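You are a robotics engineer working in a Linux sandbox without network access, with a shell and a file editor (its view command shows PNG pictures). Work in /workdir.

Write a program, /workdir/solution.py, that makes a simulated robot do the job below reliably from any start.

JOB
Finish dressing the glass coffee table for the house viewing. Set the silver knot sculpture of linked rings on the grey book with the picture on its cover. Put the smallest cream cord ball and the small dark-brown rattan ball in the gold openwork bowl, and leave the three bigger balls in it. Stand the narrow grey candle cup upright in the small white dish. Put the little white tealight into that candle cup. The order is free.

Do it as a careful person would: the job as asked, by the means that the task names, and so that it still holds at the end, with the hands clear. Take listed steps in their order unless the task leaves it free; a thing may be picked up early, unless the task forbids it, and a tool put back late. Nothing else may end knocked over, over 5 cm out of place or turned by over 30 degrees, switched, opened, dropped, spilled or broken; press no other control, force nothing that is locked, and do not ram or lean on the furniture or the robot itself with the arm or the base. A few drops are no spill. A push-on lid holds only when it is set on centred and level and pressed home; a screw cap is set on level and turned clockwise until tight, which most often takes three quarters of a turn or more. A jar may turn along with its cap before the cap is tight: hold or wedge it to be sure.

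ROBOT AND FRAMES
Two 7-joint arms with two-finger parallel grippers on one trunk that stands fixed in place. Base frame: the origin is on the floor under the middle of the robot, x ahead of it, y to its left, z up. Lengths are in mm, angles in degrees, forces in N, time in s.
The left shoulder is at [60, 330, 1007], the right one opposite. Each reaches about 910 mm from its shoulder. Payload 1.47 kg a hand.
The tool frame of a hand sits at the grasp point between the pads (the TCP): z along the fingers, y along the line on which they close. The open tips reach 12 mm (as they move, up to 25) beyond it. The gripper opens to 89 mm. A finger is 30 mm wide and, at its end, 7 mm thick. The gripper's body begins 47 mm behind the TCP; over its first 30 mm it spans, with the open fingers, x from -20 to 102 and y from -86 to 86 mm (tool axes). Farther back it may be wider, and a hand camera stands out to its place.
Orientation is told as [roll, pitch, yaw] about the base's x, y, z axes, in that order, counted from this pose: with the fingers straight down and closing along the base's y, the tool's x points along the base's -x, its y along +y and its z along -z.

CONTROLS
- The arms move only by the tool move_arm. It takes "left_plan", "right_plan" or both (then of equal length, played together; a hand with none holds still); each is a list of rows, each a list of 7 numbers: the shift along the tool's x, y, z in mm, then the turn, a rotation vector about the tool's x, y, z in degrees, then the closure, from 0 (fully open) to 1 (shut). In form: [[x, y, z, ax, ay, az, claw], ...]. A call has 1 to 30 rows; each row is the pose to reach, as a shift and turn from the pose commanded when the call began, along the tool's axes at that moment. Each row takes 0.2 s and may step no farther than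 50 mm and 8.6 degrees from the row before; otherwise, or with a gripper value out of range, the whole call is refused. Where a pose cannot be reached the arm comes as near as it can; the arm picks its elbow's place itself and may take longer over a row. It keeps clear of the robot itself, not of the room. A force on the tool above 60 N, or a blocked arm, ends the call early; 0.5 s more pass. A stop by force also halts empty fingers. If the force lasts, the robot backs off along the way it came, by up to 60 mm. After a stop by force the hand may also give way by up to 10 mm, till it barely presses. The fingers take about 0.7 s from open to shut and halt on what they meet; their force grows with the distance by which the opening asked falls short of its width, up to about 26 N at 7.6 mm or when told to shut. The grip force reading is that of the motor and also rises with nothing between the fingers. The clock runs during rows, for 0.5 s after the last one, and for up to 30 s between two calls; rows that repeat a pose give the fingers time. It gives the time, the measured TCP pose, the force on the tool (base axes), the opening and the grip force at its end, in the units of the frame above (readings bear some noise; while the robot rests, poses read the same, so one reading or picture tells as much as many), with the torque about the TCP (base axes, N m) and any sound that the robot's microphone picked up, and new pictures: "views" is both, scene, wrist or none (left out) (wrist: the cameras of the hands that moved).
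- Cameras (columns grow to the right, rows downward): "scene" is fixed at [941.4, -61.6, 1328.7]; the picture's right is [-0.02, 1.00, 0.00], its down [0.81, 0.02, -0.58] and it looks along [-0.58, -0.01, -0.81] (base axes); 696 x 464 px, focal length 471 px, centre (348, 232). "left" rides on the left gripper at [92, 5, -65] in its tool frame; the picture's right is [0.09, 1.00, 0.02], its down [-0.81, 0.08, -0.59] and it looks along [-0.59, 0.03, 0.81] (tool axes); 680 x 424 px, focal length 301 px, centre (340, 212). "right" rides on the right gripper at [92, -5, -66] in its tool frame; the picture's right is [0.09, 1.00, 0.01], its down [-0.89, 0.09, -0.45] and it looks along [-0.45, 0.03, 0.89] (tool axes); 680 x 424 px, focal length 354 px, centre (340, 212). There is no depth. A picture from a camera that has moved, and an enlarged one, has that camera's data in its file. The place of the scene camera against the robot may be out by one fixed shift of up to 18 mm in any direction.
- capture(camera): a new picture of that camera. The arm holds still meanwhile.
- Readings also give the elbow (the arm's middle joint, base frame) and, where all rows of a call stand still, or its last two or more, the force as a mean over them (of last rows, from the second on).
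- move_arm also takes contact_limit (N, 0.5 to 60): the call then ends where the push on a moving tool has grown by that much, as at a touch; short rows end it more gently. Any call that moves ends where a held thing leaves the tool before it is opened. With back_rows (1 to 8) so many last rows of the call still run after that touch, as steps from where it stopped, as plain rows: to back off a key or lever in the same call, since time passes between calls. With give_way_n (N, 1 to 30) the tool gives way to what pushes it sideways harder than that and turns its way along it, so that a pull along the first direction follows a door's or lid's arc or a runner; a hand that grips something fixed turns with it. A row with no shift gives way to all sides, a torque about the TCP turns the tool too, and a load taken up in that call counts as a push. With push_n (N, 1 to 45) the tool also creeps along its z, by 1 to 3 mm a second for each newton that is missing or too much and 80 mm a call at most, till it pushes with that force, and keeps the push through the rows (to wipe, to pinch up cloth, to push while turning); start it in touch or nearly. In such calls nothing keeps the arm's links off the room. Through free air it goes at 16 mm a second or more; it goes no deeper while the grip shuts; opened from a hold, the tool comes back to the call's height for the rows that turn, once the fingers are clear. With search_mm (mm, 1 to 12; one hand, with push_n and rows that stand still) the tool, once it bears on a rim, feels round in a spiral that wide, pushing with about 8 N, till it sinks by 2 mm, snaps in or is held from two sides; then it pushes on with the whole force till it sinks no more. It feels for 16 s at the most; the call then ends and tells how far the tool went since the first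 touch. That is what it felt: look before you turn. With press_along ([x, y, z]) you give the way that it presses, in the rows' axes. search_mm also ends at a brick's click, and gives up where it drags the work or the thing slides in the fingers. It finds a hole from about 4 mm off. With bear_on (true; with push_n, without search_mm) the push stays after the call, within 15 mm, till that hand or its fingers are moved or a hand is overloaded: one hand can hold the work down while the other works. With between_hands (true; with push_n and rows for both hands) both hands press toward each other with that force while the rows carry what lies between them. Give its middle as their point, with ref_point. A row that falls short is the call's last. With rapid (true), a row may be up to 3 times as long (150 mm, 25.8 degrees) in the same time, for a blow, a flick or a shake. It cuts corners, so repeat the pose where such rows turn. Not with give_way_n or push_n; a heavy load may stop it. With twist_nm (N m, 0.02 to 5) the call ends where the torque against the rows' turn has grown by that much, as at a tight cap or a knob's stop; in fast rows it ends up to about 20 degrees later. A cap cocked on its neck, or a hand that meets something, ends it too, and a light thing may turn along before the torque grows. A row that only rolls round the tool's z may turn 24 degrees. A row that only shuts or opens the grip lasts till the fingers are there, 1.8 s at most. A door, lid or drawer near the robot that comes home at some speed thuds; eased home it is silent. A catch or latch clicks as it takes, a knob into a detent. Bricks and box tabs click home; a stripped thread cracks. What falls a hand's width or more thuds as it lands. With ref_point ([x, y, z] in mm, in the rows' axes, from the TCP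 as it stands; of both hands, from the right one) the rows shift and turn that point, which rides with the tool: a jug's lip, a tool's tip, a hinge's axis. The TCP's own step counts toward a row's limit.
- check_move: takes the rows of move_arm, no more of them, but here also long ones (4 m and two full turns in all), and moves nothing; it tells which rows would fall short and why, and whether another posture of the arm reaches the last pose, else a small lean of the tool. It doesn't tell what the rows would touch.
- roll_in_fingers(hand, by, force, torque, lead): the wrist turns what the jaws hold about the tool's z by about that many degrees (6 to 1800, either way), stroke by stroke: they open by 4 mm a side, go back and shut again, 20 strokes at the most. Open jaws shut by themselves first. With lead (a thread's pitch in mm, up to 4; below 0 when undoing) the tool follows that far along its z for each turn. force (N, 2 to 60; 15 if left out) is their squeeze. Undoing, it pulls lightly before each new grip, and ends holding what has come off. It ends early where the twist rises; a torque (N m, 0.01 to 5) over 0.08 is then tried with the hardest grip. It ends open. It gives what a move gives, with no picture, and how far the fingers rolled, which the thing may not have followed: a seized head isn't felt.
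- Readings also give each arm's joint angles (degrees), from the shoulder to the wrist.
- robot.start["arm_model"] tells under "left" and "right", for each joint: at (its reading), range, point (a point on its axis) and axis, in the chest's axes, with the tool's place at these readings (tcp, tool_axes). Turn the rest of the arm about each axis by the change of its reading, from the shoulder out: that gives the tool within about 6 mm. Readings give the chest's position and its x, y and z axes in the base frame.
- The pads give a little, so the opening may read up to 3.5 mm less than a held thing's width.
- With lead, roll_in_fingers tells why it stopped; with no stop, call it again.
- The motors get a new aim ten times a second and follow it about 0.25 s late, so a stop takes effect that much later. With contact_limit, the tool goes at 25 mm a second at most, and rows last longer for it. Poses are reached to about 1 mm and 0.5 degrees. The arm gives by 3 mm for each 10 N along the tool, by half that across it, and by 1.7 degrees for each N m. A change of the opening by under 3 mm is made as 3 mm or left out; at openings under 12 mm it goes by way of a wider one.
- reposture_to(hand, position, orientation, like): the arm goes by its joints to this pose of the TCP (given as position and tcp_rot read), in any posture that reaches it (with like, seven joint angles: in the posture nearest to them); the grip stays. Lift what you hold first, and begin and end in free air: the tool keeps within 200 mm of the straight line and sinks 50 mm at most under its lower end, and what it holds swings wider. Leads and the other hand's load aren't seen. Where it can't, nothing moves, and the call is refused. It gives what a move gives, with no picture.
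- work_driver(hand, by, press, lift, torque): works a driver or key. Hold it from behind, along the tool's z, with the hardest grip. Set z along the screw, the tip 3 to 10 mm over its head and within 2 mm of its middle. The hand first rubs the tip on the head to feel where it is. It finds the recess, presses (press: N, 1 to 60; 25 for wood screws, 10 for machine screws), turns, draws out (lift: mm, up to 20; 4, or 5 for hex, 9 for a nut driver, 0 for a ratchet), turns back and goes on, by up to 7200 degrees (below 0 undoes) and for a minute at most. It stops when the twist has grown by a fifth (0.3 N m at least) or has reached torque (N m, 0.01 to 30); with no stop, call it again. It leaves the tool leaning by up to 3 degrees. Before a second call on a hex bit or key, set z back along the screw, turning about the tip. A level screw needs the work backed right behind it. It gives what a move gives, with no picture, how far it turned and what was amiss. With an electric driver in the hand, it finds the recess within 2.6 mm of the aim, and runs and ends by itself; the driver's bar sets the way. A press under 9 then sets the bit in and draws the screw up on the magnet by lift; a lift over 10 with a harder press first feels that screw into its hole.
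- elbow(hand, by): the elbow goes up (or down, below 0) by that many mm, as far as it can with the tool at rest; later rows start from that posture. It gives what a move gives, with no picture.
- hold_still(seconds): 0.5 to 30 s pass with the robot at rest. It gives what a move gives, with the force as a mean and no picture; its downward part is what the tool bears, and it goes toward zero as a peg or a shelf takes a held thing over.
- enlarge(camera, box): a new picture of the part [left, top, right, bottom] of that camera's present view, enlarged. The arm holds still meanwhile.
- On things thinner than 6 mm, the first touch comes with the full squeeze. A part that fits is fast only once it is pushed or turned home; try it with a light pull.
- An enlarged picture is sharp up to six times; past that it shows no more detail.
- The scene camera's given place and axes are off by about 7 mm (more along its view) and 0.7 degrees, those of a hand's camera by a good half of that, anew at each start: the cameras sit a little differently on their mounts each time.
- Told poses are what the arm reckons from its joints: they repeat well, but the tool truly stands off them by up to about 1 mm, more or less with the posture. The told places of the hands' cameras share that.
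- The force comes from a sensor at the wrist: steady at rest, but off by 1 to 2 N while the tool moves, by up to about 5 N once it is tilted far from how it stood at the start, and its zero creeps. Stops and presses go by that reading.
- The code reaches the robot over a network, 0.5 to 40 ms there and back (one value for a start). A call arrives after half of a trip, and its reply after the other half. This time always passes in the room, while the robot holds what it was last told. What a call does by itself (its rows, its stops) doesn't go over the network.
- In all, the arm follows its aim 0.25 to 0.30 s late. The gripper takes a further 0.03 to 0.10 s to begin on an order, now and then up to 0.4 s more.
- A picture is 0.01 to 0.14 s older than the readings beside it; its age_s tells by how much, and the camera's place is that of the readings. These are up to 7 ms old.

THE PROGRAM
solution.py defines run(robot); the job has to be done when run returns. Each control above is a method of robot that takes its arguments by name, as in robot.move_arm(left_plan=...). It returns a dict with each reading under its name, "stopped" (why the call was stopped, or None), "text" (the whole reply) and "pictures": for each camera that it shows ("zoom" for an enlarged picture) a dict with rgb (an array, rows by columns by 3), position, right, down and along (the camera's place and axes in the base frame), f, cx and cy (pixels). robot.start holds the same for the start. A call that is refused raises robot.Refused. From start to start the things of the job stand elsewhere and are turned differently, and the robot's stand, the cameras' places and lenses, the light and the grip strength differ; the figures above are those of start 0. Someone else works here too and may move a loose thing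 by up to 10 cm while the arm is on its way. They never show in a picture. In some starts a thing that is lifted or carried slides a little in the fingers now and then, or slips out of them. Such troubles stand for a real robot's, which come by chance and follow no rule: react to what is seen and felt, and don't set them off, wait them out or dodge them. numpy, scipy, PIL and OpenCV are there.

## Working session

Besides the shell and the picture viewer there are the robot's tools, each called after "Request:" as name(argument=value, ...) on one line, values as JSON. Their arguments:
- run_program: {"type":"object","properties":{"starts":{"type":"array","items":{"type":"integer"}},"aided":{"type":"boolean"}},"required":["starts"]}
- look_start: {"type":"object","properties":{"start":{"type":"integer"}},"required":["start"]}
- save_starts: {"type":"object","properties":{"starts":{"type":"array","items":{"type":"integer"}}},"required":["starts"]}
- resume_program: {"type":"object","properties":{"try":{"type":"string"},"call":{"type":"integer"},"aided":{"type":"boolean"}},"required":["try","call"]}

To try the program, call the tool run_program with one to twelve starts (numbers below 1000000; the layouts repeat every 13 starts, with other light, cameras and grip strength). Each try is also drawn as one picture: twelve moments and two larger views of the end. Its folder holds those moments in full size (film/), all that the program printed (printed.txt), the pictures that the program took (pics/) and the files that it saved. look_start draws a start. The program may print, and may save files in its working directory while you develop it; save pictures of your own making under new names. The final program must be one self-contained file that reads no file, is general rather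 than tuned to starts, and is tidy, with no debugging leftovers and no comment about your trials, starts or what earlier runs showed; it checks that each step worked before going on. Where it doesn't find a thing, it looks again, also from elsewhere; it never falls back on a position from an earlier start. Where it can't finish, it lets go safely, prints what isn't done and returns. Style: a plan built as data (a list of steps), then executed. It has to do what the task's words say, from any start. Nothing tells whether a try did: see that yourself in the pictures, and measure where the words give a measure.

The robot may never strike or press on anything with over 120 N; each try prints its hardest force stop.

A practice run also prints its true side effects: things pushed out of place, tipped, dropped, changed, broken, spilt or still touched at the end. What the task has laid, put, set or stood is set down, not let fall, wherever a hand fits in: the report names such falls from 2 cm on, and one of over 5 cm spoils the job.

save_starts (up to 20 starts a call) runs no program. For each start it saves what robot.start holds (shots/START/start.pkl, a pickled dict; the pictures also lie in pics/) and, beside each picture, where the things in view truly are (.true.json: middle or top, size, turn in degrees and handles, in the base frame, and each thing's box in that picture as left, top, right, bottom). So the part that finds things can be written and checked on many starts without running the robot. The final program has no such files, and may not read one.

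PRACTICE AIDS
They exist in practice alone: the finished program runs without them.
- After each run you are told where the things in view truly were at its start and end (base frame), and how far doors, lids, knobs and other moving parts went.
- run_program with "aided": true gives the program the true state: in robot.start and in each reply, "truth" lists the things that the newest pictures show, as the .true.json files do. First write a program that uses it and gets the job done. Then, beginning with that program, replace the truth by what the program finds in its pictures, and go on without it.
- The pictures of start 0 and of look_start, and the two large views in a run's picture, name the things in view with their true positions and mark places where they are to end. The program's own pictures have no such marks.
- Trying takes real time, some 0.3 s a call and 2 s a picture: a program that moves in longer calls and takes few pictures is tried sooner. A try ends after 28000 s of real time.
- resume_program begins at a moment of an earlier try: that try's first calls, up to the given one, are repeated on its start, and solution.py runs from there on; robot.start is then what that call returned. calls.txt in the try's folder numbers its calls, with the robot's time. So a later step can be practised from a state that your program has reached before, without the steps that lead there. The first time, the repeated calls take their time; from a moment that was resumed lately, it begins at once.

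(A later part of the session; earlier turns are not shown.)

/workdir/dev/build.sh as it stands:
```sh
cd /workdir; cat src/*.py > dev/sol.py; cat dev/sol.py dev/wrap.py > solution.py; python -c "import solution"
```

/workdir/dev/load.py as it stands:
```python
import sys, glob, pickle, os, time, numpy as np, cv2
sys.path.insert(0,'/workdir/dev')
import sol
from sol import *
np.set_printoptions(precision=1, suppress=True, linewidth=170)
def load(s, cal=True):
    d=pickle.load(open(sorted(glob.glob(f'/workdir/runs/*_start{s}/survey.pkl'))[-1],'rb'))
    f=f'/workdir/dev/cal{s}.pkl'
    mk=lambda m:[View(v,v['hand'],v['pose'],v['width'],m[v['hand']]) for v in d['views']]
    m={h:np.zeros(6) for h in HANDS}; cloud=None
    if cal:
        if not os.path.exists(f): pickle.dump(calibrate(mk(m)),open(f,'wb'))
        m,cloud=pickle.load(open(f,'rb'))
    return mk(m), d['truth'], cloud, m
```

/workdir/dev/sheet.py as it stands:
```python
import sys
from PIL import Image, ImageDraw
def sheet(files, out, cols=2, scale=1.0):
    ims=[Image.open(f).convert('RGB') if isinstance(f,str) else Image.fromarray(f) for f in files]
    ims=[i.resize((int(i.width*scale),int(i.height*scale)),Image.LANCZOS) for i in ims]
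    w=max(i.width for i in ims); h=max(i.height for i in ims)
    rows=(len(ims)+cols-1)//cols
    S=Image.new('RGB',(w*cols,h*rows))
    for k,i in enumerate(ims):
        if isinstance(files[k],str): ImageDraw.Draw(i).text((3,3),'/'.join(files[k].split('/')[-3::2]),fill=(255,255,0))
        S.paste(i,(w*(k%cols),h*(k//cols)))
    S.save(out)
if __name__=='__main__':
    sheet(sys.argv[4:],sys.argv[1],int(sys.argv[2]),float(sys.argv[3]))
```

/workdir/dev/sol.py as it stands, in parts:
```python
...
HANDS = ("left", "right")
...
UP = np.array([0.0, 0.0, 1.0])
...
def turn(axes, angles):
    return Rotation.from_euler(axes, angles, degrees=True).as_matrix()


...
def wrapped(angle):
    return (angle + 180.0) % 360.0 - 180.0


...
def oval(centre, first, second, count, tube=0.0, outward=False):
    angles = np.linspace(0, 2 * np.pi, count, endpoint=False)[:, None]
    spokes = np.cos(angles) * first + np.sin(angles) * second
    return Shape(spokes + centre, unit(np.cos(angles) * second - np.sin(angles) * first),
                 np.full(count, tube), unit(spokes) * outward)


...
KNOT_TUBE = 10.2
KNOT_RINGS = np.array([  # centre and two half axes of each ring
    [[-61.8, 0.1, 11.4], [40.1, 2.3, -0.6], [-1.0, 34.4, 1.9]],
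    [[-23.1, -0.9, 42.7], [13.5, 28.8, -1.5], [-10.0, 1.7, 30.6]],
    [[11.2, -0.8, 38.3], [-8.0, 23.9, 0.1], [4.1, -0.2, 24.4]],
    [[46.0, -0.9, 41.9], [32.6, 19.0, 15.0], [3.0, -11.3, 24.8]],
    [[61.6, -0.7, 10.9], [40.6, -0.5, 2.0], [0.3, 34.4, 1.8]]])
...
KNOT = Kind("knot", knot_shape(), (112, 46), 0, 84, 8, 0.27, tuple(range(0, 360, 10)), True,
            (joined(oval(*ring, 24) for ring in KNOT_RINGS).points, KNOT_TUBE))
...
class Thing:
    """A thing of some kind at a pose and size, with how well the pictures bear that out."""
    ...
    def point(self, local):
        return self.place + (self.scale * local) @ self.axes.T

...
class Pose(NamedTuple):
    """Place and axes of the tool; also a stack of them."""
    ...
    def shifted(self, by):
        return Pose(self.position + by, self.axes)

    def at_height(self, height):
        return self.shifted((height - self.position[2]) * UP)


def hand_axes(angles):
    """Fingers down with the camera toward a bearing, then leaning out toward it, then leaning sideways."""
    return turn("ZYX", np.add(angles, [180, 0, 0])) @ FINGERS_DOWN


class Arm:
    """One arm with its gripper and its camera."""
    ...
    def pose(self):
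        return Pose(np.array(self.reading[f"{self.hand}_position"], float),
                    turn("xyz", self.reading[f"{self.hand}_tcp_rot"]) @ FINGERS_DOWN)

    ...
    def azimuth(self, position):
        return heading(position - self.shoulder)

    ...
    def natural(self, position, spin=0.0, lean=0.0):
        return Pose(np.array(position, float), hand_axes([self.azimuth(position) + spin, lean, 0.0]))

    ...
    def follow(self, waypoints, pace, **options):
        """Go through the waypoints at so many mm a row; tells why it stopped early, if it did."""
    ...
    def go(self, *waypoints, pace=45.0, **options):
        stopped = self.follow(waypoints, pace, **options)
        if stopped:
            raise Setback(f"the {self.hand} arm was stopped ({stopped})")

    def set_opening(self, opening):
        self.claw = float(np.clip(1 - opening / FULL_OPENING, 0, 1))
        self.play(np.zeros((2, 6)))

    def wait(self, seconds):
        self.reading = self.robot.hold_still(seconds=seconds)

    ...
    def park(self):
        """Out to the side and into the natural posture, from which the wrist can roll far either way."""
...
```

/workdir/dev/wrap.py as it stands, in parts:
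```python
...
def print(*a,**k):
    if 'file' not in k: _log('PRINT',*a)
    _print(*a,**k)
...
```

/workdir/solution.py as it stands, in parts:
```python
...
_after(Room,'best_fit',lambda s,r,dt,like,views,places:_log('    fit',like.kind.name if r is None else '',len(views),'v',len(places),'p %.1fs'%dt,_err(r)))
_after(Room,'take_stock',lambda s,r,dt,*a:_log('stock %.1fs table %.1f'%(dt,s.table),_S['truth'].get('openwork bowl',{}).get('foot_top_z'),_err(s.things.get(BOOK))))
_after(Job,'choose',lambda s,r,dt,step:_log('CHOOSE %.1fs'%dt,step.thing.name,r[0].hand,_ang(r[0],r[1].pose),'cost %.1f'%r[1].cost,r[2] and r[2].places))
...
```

```bash
cd /workdir && cut -c1-190 runs/012_start52/log.txt | awk '!/ 14 v/ || NR<14' | head -90
```

```text
 45  61.9     fit  14 v 625 p 1.5s black book [477.   26.5 419.1] s0.75 k1.018 ERR [ 0.   0.5 -1.3] yaw -0
 45  61.9     fit  14 v 13175 p 0.6s bowl [ 492.  -304.2  386.4] s0.46 k0.995 tilt1 ERR [-4.7  6.3  1.1]
 45  61.9     fit  14 v 169 p 0.4s three big balls [ 497.1 -309.8  459.6] s0.46 k1.014
 45  61.9     fit  14 v 32585 p 0.6s dish [684.1 160.9 383.9] s0.88 k1.023 ERR [ 0.1 -0.1  0.2]
 45  61.9     fit  14 v 32585 p 0.7s candle cup [279.3 155.7 383.6] s0.74 k1.027 ERR [-0.7 -0.3  0.7]
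 45  61.9     fit  14 v 12582 p 7.5s knot [461.9 248.7 382.8] s0.43 k0.995 ERR [-2.1  0.7 -2.4] yaw 0
 45  61.9     fit  14 v 63825 p 0.7s tealight [312.2  49.6 383.1] s0.82 k1.018 ERR [-0.8  0.6 -0. ]
 45  61.9     fit  14 v 31494 p 0.6s rattan ball [ 666.7 -152.1  413.8] s0.75 k1.003 ERR [-0.3 -0.1  0. ]
 45  61.9     fit  14 v 31327 p 0.5s cord ball [271.3 -61.8 415.4] s0.65 k1.050 ERR [-0.7 -0.8  0.7]
 45  61.9 stock 16.5s table 383.1 [383.0, 525.0] grey book [464.3  34.3 442.6] s0.82 k1.021 ERR [-0.7  0.3  0.4] yaw -0
 45  61.9 CHOOSE 0.5s rattan ball right [ 664.7 -149.3  422.1] spin-7 lean[10. 20.] spare7 cost 3.9 None
 49  87.6     fit  1 v 49 p 0.1s rattan ball [ 666.5 -152.   414.2] s0.76 k1.003 ERR [-0.5  0.   0.5]
 49  87.6     fit  1 v 1974 p 0.0s rattan ball [ 666.5 -152.   414.2] s0.76 k1.003 ERR [-0.5  0.   0.5]
 52  89.9     fit  1 v 49 p 0.1s rattan ball [ 667.1 -152.2  414.2] s0.67 k1.003 ERR [ 0.1 -0.2  0.5]
 52  89.9     fit  1 v 1974 p 0.0s rattan ball [ 667.1 -152.2  414.2] s0.67 k1.003 ERR [ 0.1 -0.2  0.5]
 57  96.1   picked w 66.0 /63.2 rattan ball [ 667.  -151.9  414.2] s0.67 k1.003 ERR [-0.  -0.9  0.5]
 63 103.6     fit  1 v 9 p 0.1s bowl [ 499.6 -296.3  386.4] s0.39 k0.995 ERR [ 2.6 13.7  1.1]
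 63 103.6     fit  1 v 729 p 0.0s bowl [ 499.6 -296.3  386.4] s0.39 k0.995 ERR [ 2.6 13.7  1.1]
 65 107.7   stop: stopped in row 8 (right hand): the force on the tool changed by as much as was asked; the commanded pose now l ([499.9, -222.2, 486.3], [0.2, -0.5, -0.5])
 65 107.7   RELEASE [ 499.9 -222.2  486.3] spin76 lean[10. -0.] spare186 w 65.7 [499.0, -221.0, 477.0] 25
 66 108.9       TRUTH moved small rattan ball [-4. -2. -3.] -> [495.0, -223.0, 474.0] 27
 76 124.2     fit  3 v 390 p 0.2s rattan ball [ 494.3 -223.1  474.7] s0.60 k1.007 ERR [0.3 0.9 0.9]
 76 124.2 CHOOSE 0.2s cord ball right [271.3 -61.8 420.4] spin-2 lean[0. 0.] spare217 cost 0.0 None
 80 128.8     fit  1 v 49 p 0.1s cord ball [271.2 -61.9 415.7] s0.65 k1.050 ERR [-0.8 -0.9  1. ]
 80 128.8     fit  1 v 2025 p 0.1s cord ball [271.2 -61.9 415.7] s0.65 k1.050 ERR [-0.8 -0.9  1. ]
 83 131.1     fit  1 v 49 p 0.1s cord ball [271.6 -61.7 415.7] s0.43 k1.050 ERR [-0.4 -0.7  1. ]
 83 131.1     fit  1 v 2025 p 0.1s cord ball [271.6 -61.7 415.7] s0.43 k1.050 ERR [-0.4 -0.7  1. ]
 86 136.9 PRINT put the small cord ball in the bowl: the fingers did not close on the cord ball
 87 137.9   RELEASE [272.9 -59.9 423.9] spin-1 lean[ 1. -0.] spare219 w 42.3 None None
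 88 139.5       TRUTH moved small cotton cord ball [ 2.  2. -1.] -> [274.0, -57.0, 415.0] 22
 89 141.4       TRUTH moved small cotton cord ball [  1.  -1. 155.] -> [275.0, -58.0, 570.0] 36
 90 144.0       TRUTH moved small cotton cord ball [ 34. -12.  10.] -> [309.0, -70.0, 580.0] 46
 93 147.6       TRUTH moved small cotton cord ball [-48. -18.   0.] -> [261.0, -88.0, 580.0] 65
 93 147.6   !! right hand out of reach, approached as far as the arm can row 10 (row 10: the arm would meet the robot's body; short by 7.0 mm and 7.0 degrees)
 96 151.8       TRUTH moved small cotton cord ball [-6. 58. -3.] -> [255.0, -30.0, 576.0] 50
 98 152.8     fit cord ball 3 v 3721 p 0.2s None
 99 155.9       TRUTH moved small cotton cord ball [ 147. -451.  163.] -> [402.0, -481.0, 739.0] 46
122 186.2       TRUTH moved small cotton cord ball [  9. 151. -60.] -> [411.0, -330.0, 678.0] 59
123 187.2       TRUTH moved small cotton cord ball [ -5.   1. -37.] -> [406.0, -329.0, 641.0] 37
124 187.2       TRUTH moved small cotton cord ball [ 0.  0. -7.] -> [406.0, -329.0, 634.0] 38
125 188.9       TRUTH moved small cotton cord ball [  19.  -23. -162.] -> [425.0, -352.0, 472.0] 6
125 188.9   !! heard thud
142 210.4 stock 4.5s table 383.5 [383.0, 525.0] grey book [464.3  34.3 442.9] s0.83 k1.021 ERR [-0.7  0.3  0.7] yaw -0
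142 210.4 PRINT put the small cord ball in the bowl: the cord ball is not to be seen
188 281.1 stock 5.1s table 383.5 [383.0, 525.0] grey book [464.3  34.4 442.6] s0.82 k1.021 ERR [-0.7  0.4  0.4] yaw -0
188 281.1 PRINT put the small cord ball in the bowl: the cord ball is not to be seen
234 351.0 stock 4.6s table 383.9 [383.0, 525.0] grey book [464.3  34.3 442.8] s0.82 k1.020 ERR [-0.7  0.3  0.6] yaw -0
234 351.0 PRINT put the small cord ball in the bowl: the cord ball is not to be seen
280 419.3 stock 4.6s table 383.9 [383.0, 525.0] grey book [464.3  34.3 442.7] s0.82 k1.020 ERR [-0.7  0.3  0.5] yaw -0
280 419.3 PRINT put the small cord ball in the bowl: the cord ball is not to be seen
326 487.6 stock 4.5s table 384.0 [383.0, 525.0] grey book [464.3  34.4 443.1] s0.82 k1.021 ERR [-0.7  0.4  0.9] yaw -0
326 487.6 PRINT put the small cord ball in the bowl: the cord ball is not to be seen
372 555.0 stock 4.3s table 384.0 [383.0, 525.0] grey book [464.3  34.4 442.9] s0.82 k1.021 ERR [-0.7  0.4  0.7] yaw -0
372 555.0 CHOOSE 0.1s candle cup left [279.2 155.8 445.4] spin-2 lean[5. 0.] spare278 cost 0.1 None
377 569.5     fit  1 v 49 p 0.1s candle cup [280.2 155.7 384. ] s0.66 k1.026 ERR [ 0.2 -0.3  1.1]
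377 569.5     fit  1 v 1899 p 0.0s candle cup [280.2 155.7 384. ] s0.66 k1.026 ERR [ 0.2 -0.3  1.1]
380 572.0     fit  1 v 49 p 0.1s candle cup [280.3 155.7 384. ] s0.59 k1.026 ERR [ 0.3 -0.3  1.1]
380 572.0     fit  1 v 1895 p 0.0s candle cup [280.3 155.7 384. ] s0.59 k1.026 ERR [ 0.3 -0.3  1.1]
385 578.6   picked w 62.4 /63.6 candle cup [281.  155.1 384. ] s0.59 k1.026 ERR [ 1.  -0.9  0.1]
391 585.5     fit  1 v 49 p 0.1s dish [684.5 160.7 384.4] s0.88 k1.022 ERR [ 0.5 -0.3  0.6]
391 585.5     fit  1 v 2025 p 0.0s dish [684.5 160.7 384.4] s0.88 k1.022 ERR [ 0.5 -0.3  0.6]
394 591.8   stop: stopped in row 8 (left hand): the force on the tool changed by as much as was asked; the commanded pose now li ([682.7, 161.8, 453.1], [-0.3, 0.2, -3.1])
394 591.8   RELEASE [682.7 161.8 453.1] spin-5 lean[5. 0.] spare16 w 62.4 [683.0, 162.0, 434.0] 0
405 606.2     fit  3 v 625 p 0.2s candle cup [683.1 161.8 391.3] s0.64 k1.028 ERR [ 0.1 -0.2  0.5]
405 606.2 CHOOSE 0.1s tealight left [312.3  49.7 414. ] spin18 lean[0. 0.] spare189 cost 0.1 None
409 612.2     fit  1 v 81 p 0.1s tealight [312.6  49.6 384. ] s0.93 k1.021 ERR [-0.4  0.6  0.9]
409 612.2     fit  1 v 3969 p 0.0s tealight [312.6  49.6 384. ] s0.93 k1.021 ERR [-0.4  0.6  0.9]
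412 614.7     fit  1 v 81 p 0.1s tealight [312.5  49.3 384. ] s0.82 k1.021 ERR [-0.5  0.3  0.9]
412 614.7     fit  1 v 3969 p 0.0s tealight [312.5  49.3 384. ] s0.82 k1.021 ERR [-0.5  0.3  0.9]
417 619.4   picked w 34.8 /35.3 tealight [312.   49.6 384. ] s0.82 k1.021 ERR [0.  0.6 0.9]
423 626.1     fit  1 v 49 p 0.1s candle cup [683.3 161.3 391.9] s0.51 k1.028 ERR [ 0.3 -0.7  1. ]
423 626.1     fit  1 v 1993 p 0.0s candle cup [683.3 161.3 391.9] s0.51 k1.028 ERR [ 0.3 -0.7  1. ]
426 631.2   RELEASE [683.9 160.3 505. ] spin-5 lean[0. 0.] spare23 w 34.8 [684.0, 160.0, 482.0] 0
427 632.6       TRUTH moved tealight [ -3.  -3. -79.] -> [681.0, 157.0, 403.0] 0
427 632.6   !! heard thud
437 645.2     fit tealight 3 v 876 p 0.2s None
437 645.2 CHOOSE 0.0s knot left [459.1 246.6 430.8] spin26 lean[0. 0.] spare181 cost 0.1 None
441 649.5     fit  1 v 9 p 0.1s knot [464.  248.4 384. ] s0.41 k1.011 ERR [ 0.   0.4 -0.5] yaw -0
441 649.5     fit  1 v 729 p 0.1s knot [464.  248.4 384. ] s0.41 k1.011 ERR [ 0.   0.4 -0.5] yaw -0
444 651.8     fit  1 v 9 p 0.1s knot [463.9 248.6 384. ] s0.37 k1.011 ERR [-0.1  0.6 -0.5] yaw -0
444 651.8     fit  1 v 729 p 0.1s knot [463.9 248.6 384. ] s0.37 k1.011 ERR [-0.1  0.6 -0.5] yaw -0
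449 658.6   picked w 80.7 /79.9 knot [464.7 249.1 384. ] s0.37 k1.011 ERR [ 0.7  0.1 -0.5] yaw -1
450 659.8   stop: stopped in row 3 (left hand): the held thing left the tool; the commanded pose is now the measured one ([459.2, 248.0, 490.4], [0.0, 0.2, -0.2])
450 659.8 PRINT set the knot on the grey book: the left arm was stopped (stopped in row 3 (left hand): the held thing left the tool; the commanded pose is now the measured one)
450 659.8   RELEASE [459.2 248.  490.4] spin27 lean[0. 0.] spare221 w 0.0 [459.0, 252.0, 427.0] 0
462 675.9     fit  3 v 1369 p 0.7s knot [458.6 251.9 383.4] s0.46 k1.015 ERR [-0.4 -0.1 -1. ] yaw 0
462 675.9 CHOOSE 0.0s knot left [454.8 248.9 430. ] spin46 lean[0. 0.] spare183 cost 0.4 None
466 680.1     fit  1 v 9 p 0.1s knot [458.7 252.2 384. ] s0.43 k1.015 ERR [-0.3  0.2 -0.4] yaw 1
466 680.1     fit  1 v 729 p 0.1s knot [458.7 252.2 384. ] s0.43 k1.015 ERR [-0.3  0.2 -0.4] yaw 1
469 682.4     fit  1 v 9 p 0.1s knot [459.  252.7 384. ] s0.38 k1.015 ERR [ 0.   0.7 -0.4] yaw 1
```

```bash
cd /workdir && cut -c1-190 runs/012_start53/log.txt | awk '!/ 14 v/ || NR<14' | grep -v ' 1 v [0-9][0-9] p' | grep -v 'stock\|to be seen' | head -80
```

```text
 45  60.6     fit  14 v 625 p 1.5s black book [454.2 -60.9 421.6] s0.77 k0.993 ERR [ 0.2  0.1 -2.3] yaw 0
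 45  60.6     fit  14 v 13175 p 0.7s bowl [460.5 287.6 387.1] s0.53 k1.000 tilt1 ERR [-0.5 -6.6 -1.9]
 45  60.6     fit  14 v 169 p 0.4s three big balls [460.  293.5 462.5] s0.47 k0.996
 45  60.6     fit  14 v 32564 p 0.6s dish [ 260.  -128.5  387.9] s0.87 k1.009 ERR [-0.  -0.5 -0. ]
 45  60.6     fit  14 v 32564 p 0.7s candle cup [ 623.5 -176.9  387.4] s0.63 k1.007 ERR [ 0.5 -0.9 -0.3]
 45  60.6     fit  14 v 12577 p 8.1s knot [ 452.5 -278.8  385.9] s0.43 k0.992 ERR [-0.5 -2.8 -2.4] yaw 2
 45  60.6     fit  14 v 63809 p 0.8s tealight [666.5 -34.1 387. ] s0.84 k0.988 ERR [-0.5 -0.1 -1.4]
 45  60.6     fit  14 v 31463 p 0.6s rattan ball [274.4   2.  416.6] s0.76 k0.995 ERR [ 0.4  0.  -1.1]
 45  60.6     fit  14 v 31299 p 0.5s cord ball [667.6 159.  418.5] s0.52 k1.020 ERR [-0.4 -1.  -0.2]
 45  60.6 CHOOSE 0.8s rattan ball left [274.4   2.  421.6] spin7 lean[0. 0.] spare185 cost 0.0 None
 50  88.4     fit  1 v 2025 p 0.0s rattan ball [274.3   2.  417.8] s0.76 k0.995 ERR [0.3 0.  0. ]
 53  90.6     fit  1 v 2025 p 0.0s rattan ball [274.3   2.2 417.8] s0.72 k0.995 ERR [0.3 0.2 0. ]
 58  97.1   picked w 62.9 /62.7 rattan ball [274.1   1.5 417.8] s0.72 k0.995 ERR [ 0.1 -0.5  0. ]
 64 105.2     fit  1 v 9 p 0.0s bowl [460.8 289.1 387.1] s0.44 k1.000 ERR [-0.2 -5.9 -1.9]
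 64 105.2     fit  1 v 729 p 0.0s bowl [460.8 289.1 387.1] s0.44 k1.000 ERR [-0.2 -5.9 -1.9]
 67 112.0   stop: stopped in row 7 (left hand): the force on the tool changed by as much as was asked; the commanded pose now li ([535.6, 249.4, 482.6], [0.4, 0.2, -0.5])
 67 112.0   RELEASE [535.6 249.4 482.6] spin-21 lean[10. -0.] spare178 w 62.3 [538.0, 249.0, 481.0] 11
 68 113.1       TRUTH moved small rattan ball [-7.  0. -6.] -> [531.0, 249.0, 475.0] 12
 78 125.4     fit  3 v 377 p 0.2s rattan ball [530.4 249.4 474.6] s0.62 k0.997 ERR [-0.6  0.4 -0.2]
 78 125.4 CHOOSE 0.3s cord ball left [666.8 158.1 423.4] spin16 lean[ 10. -10.] spare14 cost 0.8 None
 82 130.4     fit  1 v 2005 p 0.0s cord ball [667.1 159.9 418.5] s0.73 k1.020 ERR [-0.9 -0.1 -0.2]
 85 132.7     fit  1 v 2004 p 0.1s cord ball [667.3 159.7 418.5] s0.56 k1.020 ERR [-0.7 -0.3 -0.2]
 88 138.4       TRUTH moved small cotton cord ball [ 2. -2.  0.] -> [670.0, 158.0, 419.0] 17
 88 138.4 PRINT put the small cord ball in the bowl: the fingers did not close on the cord ball
 88 138.4   RELEASE [667.8 157.8 427.2] spin16 lean[ 10. -10.] spare15 w 45.3 None None
 91 143.4       TRUTH moved small cotton cord ball [ -1.   1. 160.] -> [668.0, 160.0, 579.0] 16
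 92 146.6       TRUTH moved small cotton cord ball [  5. -34.  11.] -> [673.0, 126.0, 590.0] 26
 95 150.3       TRUTH moved small cotton cord ball [-49.  46.   0.] -> [624.0, 173.0, 590.0] 31
 98 154.1       TRUTH moved small cotton cord ball [66. 12. -2.] -> [689.0, 184.0, 589.0] 26
100 155.1     fit cord ball 3 v 3508 p 0.3s None
101 157.6       TRUTH moved small cotton cord ball [-289.  295.  161.] -> [400.0, 479.0, 751.0] 28
102 159.3       TRUTH moved small cotton cord ball [   4. -150.  -59.] -> [404.0, 329.0, 692.0] 30
105 161.9       TRUTH moved small cotton cord ball [220.  -1.   0.] -> [624.0, 329.0, 692.0] 30
108 165.2       TRUTH moved small cotton cord ball [ -24. -171.  -20.] -> [600.0, 159.0, 672.0] 27
111 169.0       TRUTH moved small cotton cord ball [  24. -160.   10.] -> [624.0, -1.0, 682.0] 29
114 173.4       TRUTH moved small cotton cord ball [-144.  -79.    9.] -> [480.0, -80.0, 691.0] 28
117 177.9       TRUTH moved small cotton cord ball [-76. 139. -18.] -> [404.0, 59.0, 673.0] 30
120 182.3       TRUTH moved small cotton cord ball [ 17. 130.  18.] -> [421.0, 189.0, 691.0] 28
123 185.9       TRUTH moved small cotton cord ball [-21. 291.  60.] -> [400.0, 480.0, 751.0] 28
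145 222.4       TRUTH moved small cotton cord ball [-207.  260. -704.] -> [194.0, 739.0, 47.0] 136
145 222.4   !! heard thud
146 223.4       TRUTH moved small cotton cord ball [-36.  40.  -1.] -> [158.0, 779.0, 46.0] 120
374 554.6 CHOOSE 0.0s candle cup right [ 623.2 -176.9  448.6] spin5 lean[0. 0.] spare52 cost 0.0 None
378 567.0     fit  1 v 1888 p 0.0s candle cup [ 622.5 -177.2  387.5] s0.57 k1.008 ERR [-0.5 -1.2 -0.1]
381 569.3     fit  1 v 1884 p 0.0s candle cup [ 622.3 -177.1  387.5] s0.64 k1.008 ERR [-0.7 -1.1 -0.1]
386 576.0   picked w 61.7 /62.5 candle cup [ 621.6 -177.8  387.5] s0.64 k1.008 ERR [-1.4 -0.8 -0.1]
392 583.1     fit  1 v 2025 p 0.0s dish [ 258.1 -129.7  388.4] s0.91 k1.008 ERR [-1.9 -1.7  0.5]
395 590.2   stop: stopped in row 10 (right hand): the force on the tool changed by as much as was asked; the commanded pose now  ([259.4, -128.4, 455.1], [0.3, 0.0, -0.6])
395 590.2   RELEASE [ 259.4 -128.4  455.1] spin4 lean[ 0. -0.] spare279 w 61.7 [259.0, -127.0, 438.0] 0
401 598.7   !! right hand out of reach, approached as far as the arm can row 7 (row 7: the arm would meet the robot's body; short by 6.0 mm and 6.0 degrees)
406 604.5     fit  3 v 625 p 0.3s candle cup [ 259.6 -128.4  396.7] s0.68 k1.008 ERR [ 0.6 -1.4  1.1]
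406 604.5 CHOOSE 0.1s tealight right [659.1 -38.3 417.9] spin4 lean[20.  0.] spare10 cost 2.1 None
410 610.2     fit  1 v 3969 p 0.0s tealight [666.  -34.9 387.5] s0.88 k0.989 ERR [-1.  -0.9 -0.8]
413 613.4     fit  1 v 3969 p 0.0s tealight [665.9 -34.5 387.5] s0.76 k0.989 ERR [-1.1 -0.5 -0.8]
418 619.0   picked w 34.4 /34.2 tealight [665.7 -34.1 387.5] s0.76 k0.989 ERR [-0.3 -1.1 -0.8]
424 627.7     fit  1 v 1998 p 0.0s candle cup [ 259.1 -128.4  395.9] s0.65 k1.008 ERR [ 0.1 -1.4  0.2]
426 631.2   !! right hand out of reach, approached as far as the arm can row 6 (row 6: the arm would meet the robot's body; short by 5.0 mm and 0.0 degrees)
427 634.4   !! right hand out of reach, approached as far as the arm can row 13 (row 13: the arm would meet the robot's body; short by 4.0 mm and 0.0 degrees)
427 634.4   RELEASE [ 252.7 -134.5  517.6] spin4 lean[20.  0.] spare341 w 34.4 [258.0, -127.0, 496.0] 0
428 635.7       TRUTH moved tealight [ -8.   4. -79.] -> [250.0, -123.0, 417.0] 90
428 635.7   !! heard thud
433 642.7   !! right hand out of reach, approached as far as the arm can row 8 (row 8: the arm would meet the robot's body; short by 7.0 mm and 7.0 degrees)
438 648.1     fit tealight 3 v 885 p 0.1s None
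438 648.1 CHOOSE 0.0s knot right [ 456.9 -276.5  432.5] spin5 lean[0. 0.] spare187 cost 0.0 None
442 654.1     fit  1 v 9 p 0.1s knot [ 452.7 -278.8  387.5] s0.40 k0.988 ERR [-0.3 -2.8 -0.9] yaw 2
442 654.1     fit  1 v 729 p 0.1s knot [ 452.7 -278.8  387.5] s0.40 k0.988 ERR [-0.3 -2.8 -0.9] yaw 2
445 656.4     fit  1 v 9 p 0.1s knot [ 451.7 -277.5  387.5] s0.41 k0.988 ERR [-1.3 -1.5 -0.9] yaw 0
445 656.4     fit  1 v 729 p 0.1s knot [ 451.7 -277.5  387.5] s0.41 k0.988 ERR [-1.3 -1.5 -0.9] yaw 0
450 663.3   picked w 78.7 /78.1 knot [ 452.  -277.   387.5] s0.41 k0.988 ERR [-1.  -1.  -0.9] yaw -0
456 669.9     fit  1 v 9 p 0.1s grey book [449.3 -73.5 445. ] s0.84 k0.994 ERR [-0.7 -1.5 -0.9] yaw -0
456 669.9     fit  1 v 729 p 0.1s grey book [449.3 -73.5 445. ] s0.84 k0.994 ERR [-0.7 -1.5 -0.9] yaw -0
459 676.3   stop: stopped in row 7 (right hand): the force on the tool changed by as much as was asked; the commanded pose now l ([450.2, -69.5, 491.3], [0.3, 0.2, -2.8])
459 676.3   RELEASE [450.2 -69.5 491.3] spin40 lean[-0.  0.] spare172 w 78.7 [450.0, -72.0, 488.0] 0
470 691.5     fit  3 v 225 p 0.4s knot [449.9 -73.3 446.4] s0.47 k0.985 ERR [-0.1 -0.3 -0.2] yaw -0
471 695.6 PRINT not done: put the small cord ball in the bowl
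471 695.6 END cpu 74
```

```bash
cd /workdir
grep -n "RELEASE\|picked\|stop:" runs/012_start52/log.txt | tail -15 | cut -c1-200
cd dev && cat > k5.py <<'E'
from load import *
P=np.concatenate([oval(*r,120).points for r in KNOT_RINGS]); ring=np.repeat(range(5),120)
def boxd(L,lo,hi):
    return np.linalg.norm(np.maximum(np.maximum(lo-L,L-hi),0),axis=1)-KNOT_TUBE
res=[]
for opening in (27,):
 for depth in (5,8,12):
  best=[]
  for phi in range(-10,41,5):
   for off in range(-10,11,2):
    for side in (-2,-1,0,1,2):
     for lean in (-20,-10,0,10,20):
      for roll in (-10,0,10):
        A=hand_axes([phi+90,lean,roll]); top=np.array([15.3,-1,62.7])
        tip=top+A@[off,side,depth]; L=(P-tip)@A; pad=opening/2; o=[]
        for s in (1,-1):
            M=L*[1,s,1]
            o.append(np.minimum(boxd(M,[-15,pad,-12],[15,pad+7,0]),boxd(M,[-15,pad,-50],[15,pad+13,-14])))
        d=np.min(o,0); best.append((round(d.min(),1),phi,off,side,lean,roll,[round(d[ring==k].min(),1) for k in (1,2,3)]))
  best.sort(reverse=True); print(opening,depth); [print('  ',str(b).replace('np.float64','')) for b in best[:3]+[b for b in best if b[4]==0 and b[5]==0][:3]]
E
python k5.py
cat > e8.py <<'E'

np.set_printoptions(precision=1, suppress=True, linewidth=170)
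def run(robot):
    a=Arm(robot,'left'); table=383
    def truth():
        return {t['name']:t for t in robot.capture(camera=a.hand)['truth']}
    def knot(T):
        t=T['knot sculpture']; sc=1.015
        return Thing(KNOT,np.array([*t['centre'][:2],table]),turn('z',t['yaw']),np.full(3,sc))
    a.set_opening(89); a.go(a.natural([460,250,600])); k=knot(truth())
    def show(tag):
        r=a.reading; T=truth(); t=T['knot sculpture']
        print(tag,'w',a.opening,r[a.hand+'_finger_force'],'F',r[a.hand+'_contact_force'],'T',r[a.hand+'_ft_torque'],t['centre'],t['yaw'],t['tilt']); return T
    for name,local,closing,opening in (('top2',[15.3,-1,62.7+24.5-8],18,28),('ring2',[24,2,44],100,84),('across',[3.7,1.4,46],118,89)):
        p=k.point(np.array(local,float)); b=k.yaw+closing+90
        b=min((b,b+180),key=lambda b:abs(wrapped(b-a.azimuth(p))))
        g=Pose(p,hand_axes([b,0,0]))
        a.set_opening(opening); a.go(g.shifted(130*UP)); a.go(g.shifted(60*UP))
        print(name,a.follow([g],3,contact_limit=5), a.pose.position-p); show(' down')
        a.set_opening(0); show(' shut')
        print(a.follow([a.pose.shifted(20*UP)],pace=3)); a.wait(1); show(' up')
        print(a.follow([a.pose.shifted(np.array([20,0,20])),a.pose.shifted(np.array([-20,0,20])),a.pose],pace=25)); a.wait(3); show(' moved')
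        a.follow([g.shifted(-6*UP)],2,contact_limit=4)
        a.set_opening(opening); a.go(a.pose.shifted(130*UP),pace=15); k=knot(show(' off'))
E
cat sol.py e8.py > ../solution.py
```

```text
149:449 658.6   picked w 80.7 /79.9 knot [464.7 249.1 384. ] s0.37 k1.011 ERR [ 0.7  0.1 -0.5] yaw -1
150:450 659.8   stop: stopped in row 3 (left hand): the held thing left the tool; the commanded pose is now the measured one ([459.2, 248.0, 490.4], [0.0, 0.2, -0.2])
152:450 659.8   RELEASE [459.2 248.  490.4] spin27 lean[0. 0.] spare221 w 0.0 [459.0, 252.0, 427.0] 0
159:474 689.7   picked w 80.4 /80.1 knot [458.7 252.8 384. ] s0.38 k1.015 ERR [ 1.7 -0.2 -0.4] yaw -2
160:475 691.0   stop: stopped in row 3 (left hand): the held thing left the tool; the commanded pose is now the measured one ([455.3, 250.6, 487.5], [-0.1, -0.1, -0.1])
162:475 691.0   RELEASE [455.3 250.6 487.5] spin46 lean[ 0. -0.] spare223 w 0.0 [454.0, 257.0, 427.0] 0
170:499 721.0   picked w 81.3 /80.6 knot [454.4 259.  384. ] s0.33 k1.020 ERR [ 1.4  1.  -0.2] yaw 0
171:500 722.1   stop: stopped in row 4 (left hand): the held thing left the tool; the commanded pose is now the measured one ([450.7, 255.0, 505.8], [0.0, -0.4, -0.4])
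173:500 722.1   RELEASE [450.7 255.  505.8] spin63 lean[-0.  0.] spare238 w 8.1 [454.0, 263.0, 427.0] 0
180:524 753.1   picked w 80.1 /79.6 knot [455.1 263.6 384. ] s0.32 k1.007 ERR [ 0.1 -1.4 -0.7] yaw -1
181:525 754.4   stop: stopped in row 3 (left hand): the held thing left the tool; the commanded pose is now the measured one ([452.7, 259.8, 493.4], [0.5, 0.0, -0.3])
183:525 754.4   RELEASE [452.7 259.8 493.4] spin68 lean[-0.  0.] spare229 w 0.0 [460.0, 277.0, 427.0] 0
190:549 785.7   picked w 81.3 /78.6 knot [459. 278. 384.] s0.34 k0.995 ERR [ 1.   1.  -1.2] yaw 2
191:550 787.2   stop: stopped in row 4 (left hand): the held thing left the tool; the commanded pose is now the measured one ([458.0, 273.1, 507.7], [0.2, -0.1, -0.1])
193:550 787.2   RELEASE [458.  273.1 507.7] spin84 lean[-0.  0.] spare237 w 0.0 [474.0, 404.0, 197.0] 94
27 5
   ((2.6), 20, 6, 0, 0, -10, [(2.7), (2.8), (2.6)])
   ((2.1), 25, 6, 0, 20, 10, [(2.4), (2.1), (2.4)])
   ((2.1), 20, 6, 1, 0, -10, [(3.1), (2.1), (2.4)])
   ((1.5), 20, 4, 1, 0, 0, [(2.1), (1.5), (1.5)])
   ((1.5), 20, 4, 0, 0, 0, [(1.5), (2.5), (1.8)])
   ((1.4), 25, 4, 0, 0, 0, [(2.2), (1.4), (3.6)])
27 8
   ((2.1), 20, 6, 1, 0, -10, [(2.1), (2.1), (2.4)])
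   ((1.9), 25, 6, 0, 20, 0, [(2.5), (1.9), (1.9)])
   ((1.9), 25, 4, -1, 10, 10, [(1.9), (2.0), (2.4)])
   ((1.4), 25, 4, 0, 0, 0, [(2.2), (1.4), (3.1)])
   ((1.3), 25, 4, -1, 0, 0, [(1.6), (1.3), (3.3)])
   ((1.3), 25, 2, -1, 0, 0, [(3.3), (1.3), (1.3)])
27 12
   ((1.9), 25, 6, 0, 20, 0, [(1.9), (1.9), (1.9)])
   ((1.9), 25, 4, -1, 10, 10, [(1.9), (2.0), (2.2)])
   ((1.7), 25, 4, 0, -10, -10, [(1.7), (1.7), (2.5)])
   ((1.4), 25, 4, 0, 0, 0, [(2.2), (1.4), (3.1)])
   ((1.3), 25, 4, -1, 0, 0, [(1.6), (1.3), (3.2)])
   ((1.2), 25, 2, -1, 0, 0, [(3.3), (1.3), (1.2)])
```

Request:
resume_program(try="012_start52", call=437, aided=true)

```text
start 52: the program ran to its end; ended at 725 s after 54 calls; force stops 0; side effects: ball was dropped, not set down; small cotton cord ball was let fall 20 cm into its place; picture: runs/013_start52/film.png
truly, at the start (base frame, mm): knot sculpture middle [464.0, 248.0, 427.0], turned 180.0 degrees; grey design book middle [465.0, 34.0, 431.0], turned -91.0 degrees; small cotton cord ball middle [272.0, -61.0, 415.0], turned 100.0 degrees; small rattan ball middle [667.0, -152.0, 414.0], turned 90.0 degrees; narrow candle cup middle [280.0, 156.0, 426.0], turned -166.0 degrees; trinket dish top [684.0, 161.0, 391.0], turned -170.0 degrees; tealight middle [313.0, 49.0, 391.0], turned -97.0 degrees; votive top [280.0, 156.0, 387.0], turned -166.0 degrees; medium cotton cord ball middle [540.0, -285.0, 460.0], turned -162.0 degrees; medium cotton cord ball middle [452.0, -287.0, 459.0], turned -154.0 degrees; openwork bowl middle [497.0, -310.0, 454.0], turned -156.0 degrees; medium twine ball middle [498.0, -359.0, 458.0], turned -159.0 degrees; grey design book cover middle [466.0, 34.0, 441.0], turned to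 -0.0 degrees (shut 0.0, open 175.0); black photo book cover middle [476.0, 26.0, 419.0], turned to -0.0 degrees (shut 0.0, open 175.0)
truly, at the end (base frame, mm): knot sculpture middle [488.0, 215.0, 427.0], turned 169.0 degrees; grey design book middle [468.0, 25.0, 431.0], turned -93.0 degrees; small cotton cord ball middle [425.0, -352.0, 472.0], turned 38.0 degrees; small rattan ball middle [495.0, -223.0, 474.0], turned 176.0 degrees; narrow candle cup middle [683.0, 162.0, 434.0], turned -146.0 degrees; grey design book cover middle [469.0, 25.0, 441.0], turned to -0.0 degrees (shut 0.0, open 175.0); black photo book cover middle [478.0, 16.0, 419.0], turned to -0.0 degrees (shut 0.0, open 175.0); black photo book middle [480.0, 16.0, 402.0], turned 86.0 degrees; trinket dish middle [684.0, 161.0, 395.0], turned -170.0 degrees; medium twine ball middle [498.0, -357.0, 458.0], turned -161.0 degrees; medium cotton cord ball middle [453.0, -283.0, 458.0], turned -157.0 degrees; openwork bowl middle [497.0, -308.0, 454.0], turned -157.0 degrees; medium cotton cord ball middle [541.0, -284.0, 460.0], turned -161.0 degrees; glass coffee table middle [489.0, -122.0, 194.0], turned 90.0 degrees
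truly, parts that move: grey design book cover turns from 0 (shut) to 175 (open) degrees: -0 at the start, -0 to -0 on the way, -0 at the end; black photo book cover turns from 0 (shut) to 175 (open) degrees: -0 at the start, -0 to -0 on the way, -0 at the end
top2 None [-0.6  0.2 -0.1]
 down w 27.6 0.1 F [-0.1, 0.2, 0.1] T [-0.04, 0.0, 0.02] [463.0, 250.0, 427.0] 179.0 0
 shut w 21.9 28.4 F [0.3, 0.2, 0.1] T [0.0, -0.03, 0.08] [462.0, 250.0, 427.0] 179.0 0
None
 up w 21.3 28.4 F [-0.1, 0.1, -9.1] T [-0.01, 0.03, 0.01] [459.0, 249.0, 443.0] 179.0 8
None
 moved w 21.3 28.4 F [-0.2, 0.0, -9.1] T [-0.01, 0.02, 0.01] [459.0, 249.0, 443.0] 179.0 8
 off w 27.6 0.0 F [0.1, -0.1, -0.1] T [0.01, 0.03, 0.01] [463.0, 251.0, 427.0] 179.0 0
ring2 None [0.3 0.2 0.3]
 down w 83.1 0.0 F [-0.1, 0.1, 0.0] T [-0.02, 0.0, 0.01] [463.0, 251.0, 427.0] 179.0 0
 shut w 57.9 26.6 F [-0.2, -0.4, 0.9] T [-0.04, -0.21, 0.03] [473.0, 247.0, 426.0] -173.0 0
stopped in row 4 (left hand): the held thing left the tool; the commanded pose is now the measured one
 up w 24.0 26.3 F [1.0, 4.1, 6.2] T [0.15, 0.04, 0.66] [487.0, 228.0, 427.0] 165.0 0
None
 moved w 21.9 27.9 F [0.9, 0.6, 7.0] T [-0.08, 0.0, 0.24] [487.0, 222.0, 426.0] 160.0 0
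 off w 84.0 0.1 F [-0.2, 0.2, -0.1] T [-0.03, -0.01, 0.0] [488.0, 216.0, 427.0] 166.0 0
across None [ 0.9 -0.9  1.8]
 down w 89.1 0.5 F [-1.5, -0.7, 4.1] T [-0.21, 0.01, -0.05] [488.0, 216.0, 427.0] 166.0 0
 shut w 82.8 27.5 F [-0.4, -1.7, 7.8] T [-0.24, -0.02, -0.02] [491.0, 214.0, 427.0] 169.0 0
None
 up w 82.8 27.4 F [0.1, -0.1, -8.9] T [-0.02, -0.01, 0.0] [488.0, 216.0, 443.0] 169.0 0
None
 moved w 82.8 27.5 F [-0.1, 0.0, -9.2] T [-0.04, -0.02, 0.01] [488.0, 216.0, 443.0] 169.0 0
 off w 88.8 0.0 F [-0.1, -0.1, -0.1] T [-0.01, 0.0, 0.01] [488.0, 215.0, 427.0] 169.0 0
```

```bash
cd /workdir
cd dev && cat > e9.py <<'E'

np.set_printoptions(precision=1, suppress=True, linewidth=170)
def run(robot):
    arms=[Arm(robot,h) for h in HANDS]
    for a in arms: a.park()
    a=arms[0]; a.go(a.natural([350,100,600]))
    def rows(poses):
        position,axes=a.pose
        return [[*map(float,(p.position-position)@axes),*map(float,Rotation.from_matrix(axes.T@p.axes).as_rotvec(degrees=True)),0.0] for p in poses]
    import pickle
    data=[]
    for y,z,spin,lean in itertools.product((280,140,0,-100),(420,500,590),(-70,0,70),(0,15,30)):
        lo,hi=130,370
        for _ in range(5):
            x=(lo+hi)/2; r=robot.check_move(left_plan=rows([a.natural([x,y,z],spin,lean)]))
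            bad=[k for k in r if 'short' in k]
            if bad: lo=x; why=r[bad[0]]
            else: hi=x
        data.append((y,z,spin,lean,hi,why if lo>130 else ''))
    pickle.dump(data,open('body.pkl','wb'))
    def truth(cam='left'):
        return {t['name']:t for t in robot.capture(camera=cam)['truth']}
    a.go(a.natural([400,50,650],0,10)); T=truth(); book=T['grey design book']; B=np.array([*book['centre'][:2],book['foot_top_z'][1]])
    out=[]
    for lean,up,wide in [(0,6,62),(0,10,62),(0,3,62),(20,7.6,62),(0,6,89),(0,6,44),(30,10,62)]*3:
        t=T['tealight']
        if t['tilt']>5 and t['tilt']<175: break
        base=np.array([*t['centre'][:2],t['foot_top_z'][0]]); axes=a.natural(base,0,lean).axes
        g=Pose(base+up*UP-24.3*axes[:,2],axes)
        a.set_opening(56); a.go(g.shifted(40*UP)); a.go(g,pace=10); a.set_opening(0)
        r=g.shifted(B-base+(80-up+3)*UP); a.go(g.at_height(r.position[2]+20),r.shifted(20*UP),pace=30); a.go(r,pace=4)
        t0=truth()['tealight']; a.set_opening(wide); T=truth(); t=T['tealight']
        print(lean,up,wide,'->',t0['tilt'],np.subtract(t['centre'],t0['centre']),t['tilt'],t['yaw']-t0['yaw'])
E
cat sol.py e9.py > ../solution.py; python sheet.py a.png 2 0.8 $(ls ../runs/012_start53/pics/*right.png | tail -14 | head -6)
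```

```text
(no output)
```

Request:
run_program(starts=[0], aided=true)

```text
start 0: the program ran to its end; ended at 234 s after 734 calls; force stops 0; side effects: none; picture: runs/014_start0/film.png
truly, at the start (base frame, mm): knot sculpture middle [464.0, 248.0, 427.0], turned 180.0 degrees; grey design book middle [465.0, 34.0, 431.0], turned -91.0 degrees; small cotton cord ball middle [282.0, -62.0, 415.0], turned 100.0 degrees; small rattan ball middle [667.0, -151.0, 414.0], turned 90.0 degrees; narrow candle cup middle [280.0, 156.0, 426.0], turned -166.0 degrees; trinket dish top [684.0, 161.0, 391.0], turned -170.0 degrees; tealight middle [313.0, 49.0, 391.0], turned -97.0 degrees; votive top [280.0, 156.0, 387.0], turned -166.0 degrees; medium cotton cord ball middle [540.0, -285.0, 460.0], turned -162.0 degrees; medium cotton cord ball middle [452.0, -287.0, 459.0], turned -154.0 degrees; openwork bowl middle [497.0, -310.0, 454.0], turned -156.0 degrees; medium twine ball middle [498.0, -359.0, 458.0], turned -159.0 degrees; grey design book cover middle [466.0, 34.0, 441.0], turned to -0.0 degrees (shut 0.0, open 175.0); glass coffee table middle [489.0, -122.0, 194.0], turned 90.0 degrees; black photo book cover middle [476.0, 26.0, 419.0], turned to -0.0 degrees (shut 0.0, open 175.0); black photo book middle [477.0, 26.0, 402.0], turned 88.0 degrees
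truly, at the end (base frame, mm): knot sculpture middle [464.0, 248.0, 427.0], turned 180.0 degrees; grey design book middle [465.0, 34.0, 431.0], turned -91.0 degrees; small cotton cord ball middle [282.0, -62.0, 415.0], turned 100.0 degrees; small rattan ball middle [667.0, -151.0, 414.0], turned 90.0 degrees; narrow candle cup middle [280.0, 156.0, 426.0], turned -166.0 degrees; trinket dish top [684.0, 161.0, 391.0], turned -170.0 degrees; tealight middle [470.0, 36.0, 450.0], turned -79.0 degrees; grey design book cover middle [466.0, 34.0, 441.0], turned to -0.0 degrees (shut 0.0, open 175.0); black photo book cover middle [476.0, 26.0, 419.0], turned to -0.0 degrees (shut 0.0, open 175.0); black photo book middle [477.0, 26.0, 402.0], turned 88.0 degrees; glass coffee table middle [489.0, -122.0, 194.0], turned 90.0 degrees; trinket dish middle [684.0, 161.0, 395.0], turned -170.0 degrees; medium twine ball middle [498.0, -359.0, 458.0], turned -159.0 degrees; medium cotton cord ball middle [452.0, -287.0, 459.0], turned -154.0 degrees; medium cotton cord ball middle [540.0, -285.0, 460.0], turned -162.0 degrees; openwork bowl middle [497.0, -310.0, 454.0], turned -156.0 degrees
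truly, parts that move: grey design book cover turns from 0 (shut) to 175 (open) degrees: -0 at the start, -0 to -0 on the way, -0 at the end; black photo book cover turns from 0 (shut) to 175 (open) degrees: -0 at the start, -0 to -0 on the way, -0 at the end
0 6 62 -> 0 [  0.   0. -79.] 0 11.0
0 10 62 -> 0 [ -3.   0. -73.] 0 11.0
0 3 62 -> 0 [  0.   0. -81.] 0 -3.0
20 7.6 62 -> 0 [  6.  10. -76.] 0 -8.0
0 6 89 -> 0 [  0.   0. -77.] 0 7.0
0 6 44 -> 0 [-10. -17. -77.] 0 -11.0
30 10 62 -> 1 [  2.   3. -74.] 0 12.0
0 6 62 -> 0 [  1.   1. -78.] 0 -10.0
0 10 62 -> 1 [  2.   2. -73.] 0 5.0
0 3 62 -> 0 [  0.   0. -79.] 0 4.0
20 7.6 62 -> 1 [  5.   3. -76.] 0 -10.0
0 6 89 -> 0 [  0.   0. -76.] 0 2.0
0 6 44 -> 1 [  0.   1. -79.] 0 12.0
30 10 62 -> 0 [  1.   1. -73.] 0 -9.0
0 6 62 -> 0 [  0.  -1. -77.] 0 8.0
0 10 62 -> 0 [  0.   0. -73.] 0 -8.0
0 3 62 -> 1 [  0.   2. -80.] 0 9.0
20 7.6 62 -> 0 [ -3.  -3. -76.] 0 -8.0
0 6 89 -> 0 [  0.   1. -77.] 0 5.0
0 6 44 -> 0 [-19. -15. -76.] 0 -8.0
30 10 62 -> 1 [  4.   2. -72.] 0 8.0
```

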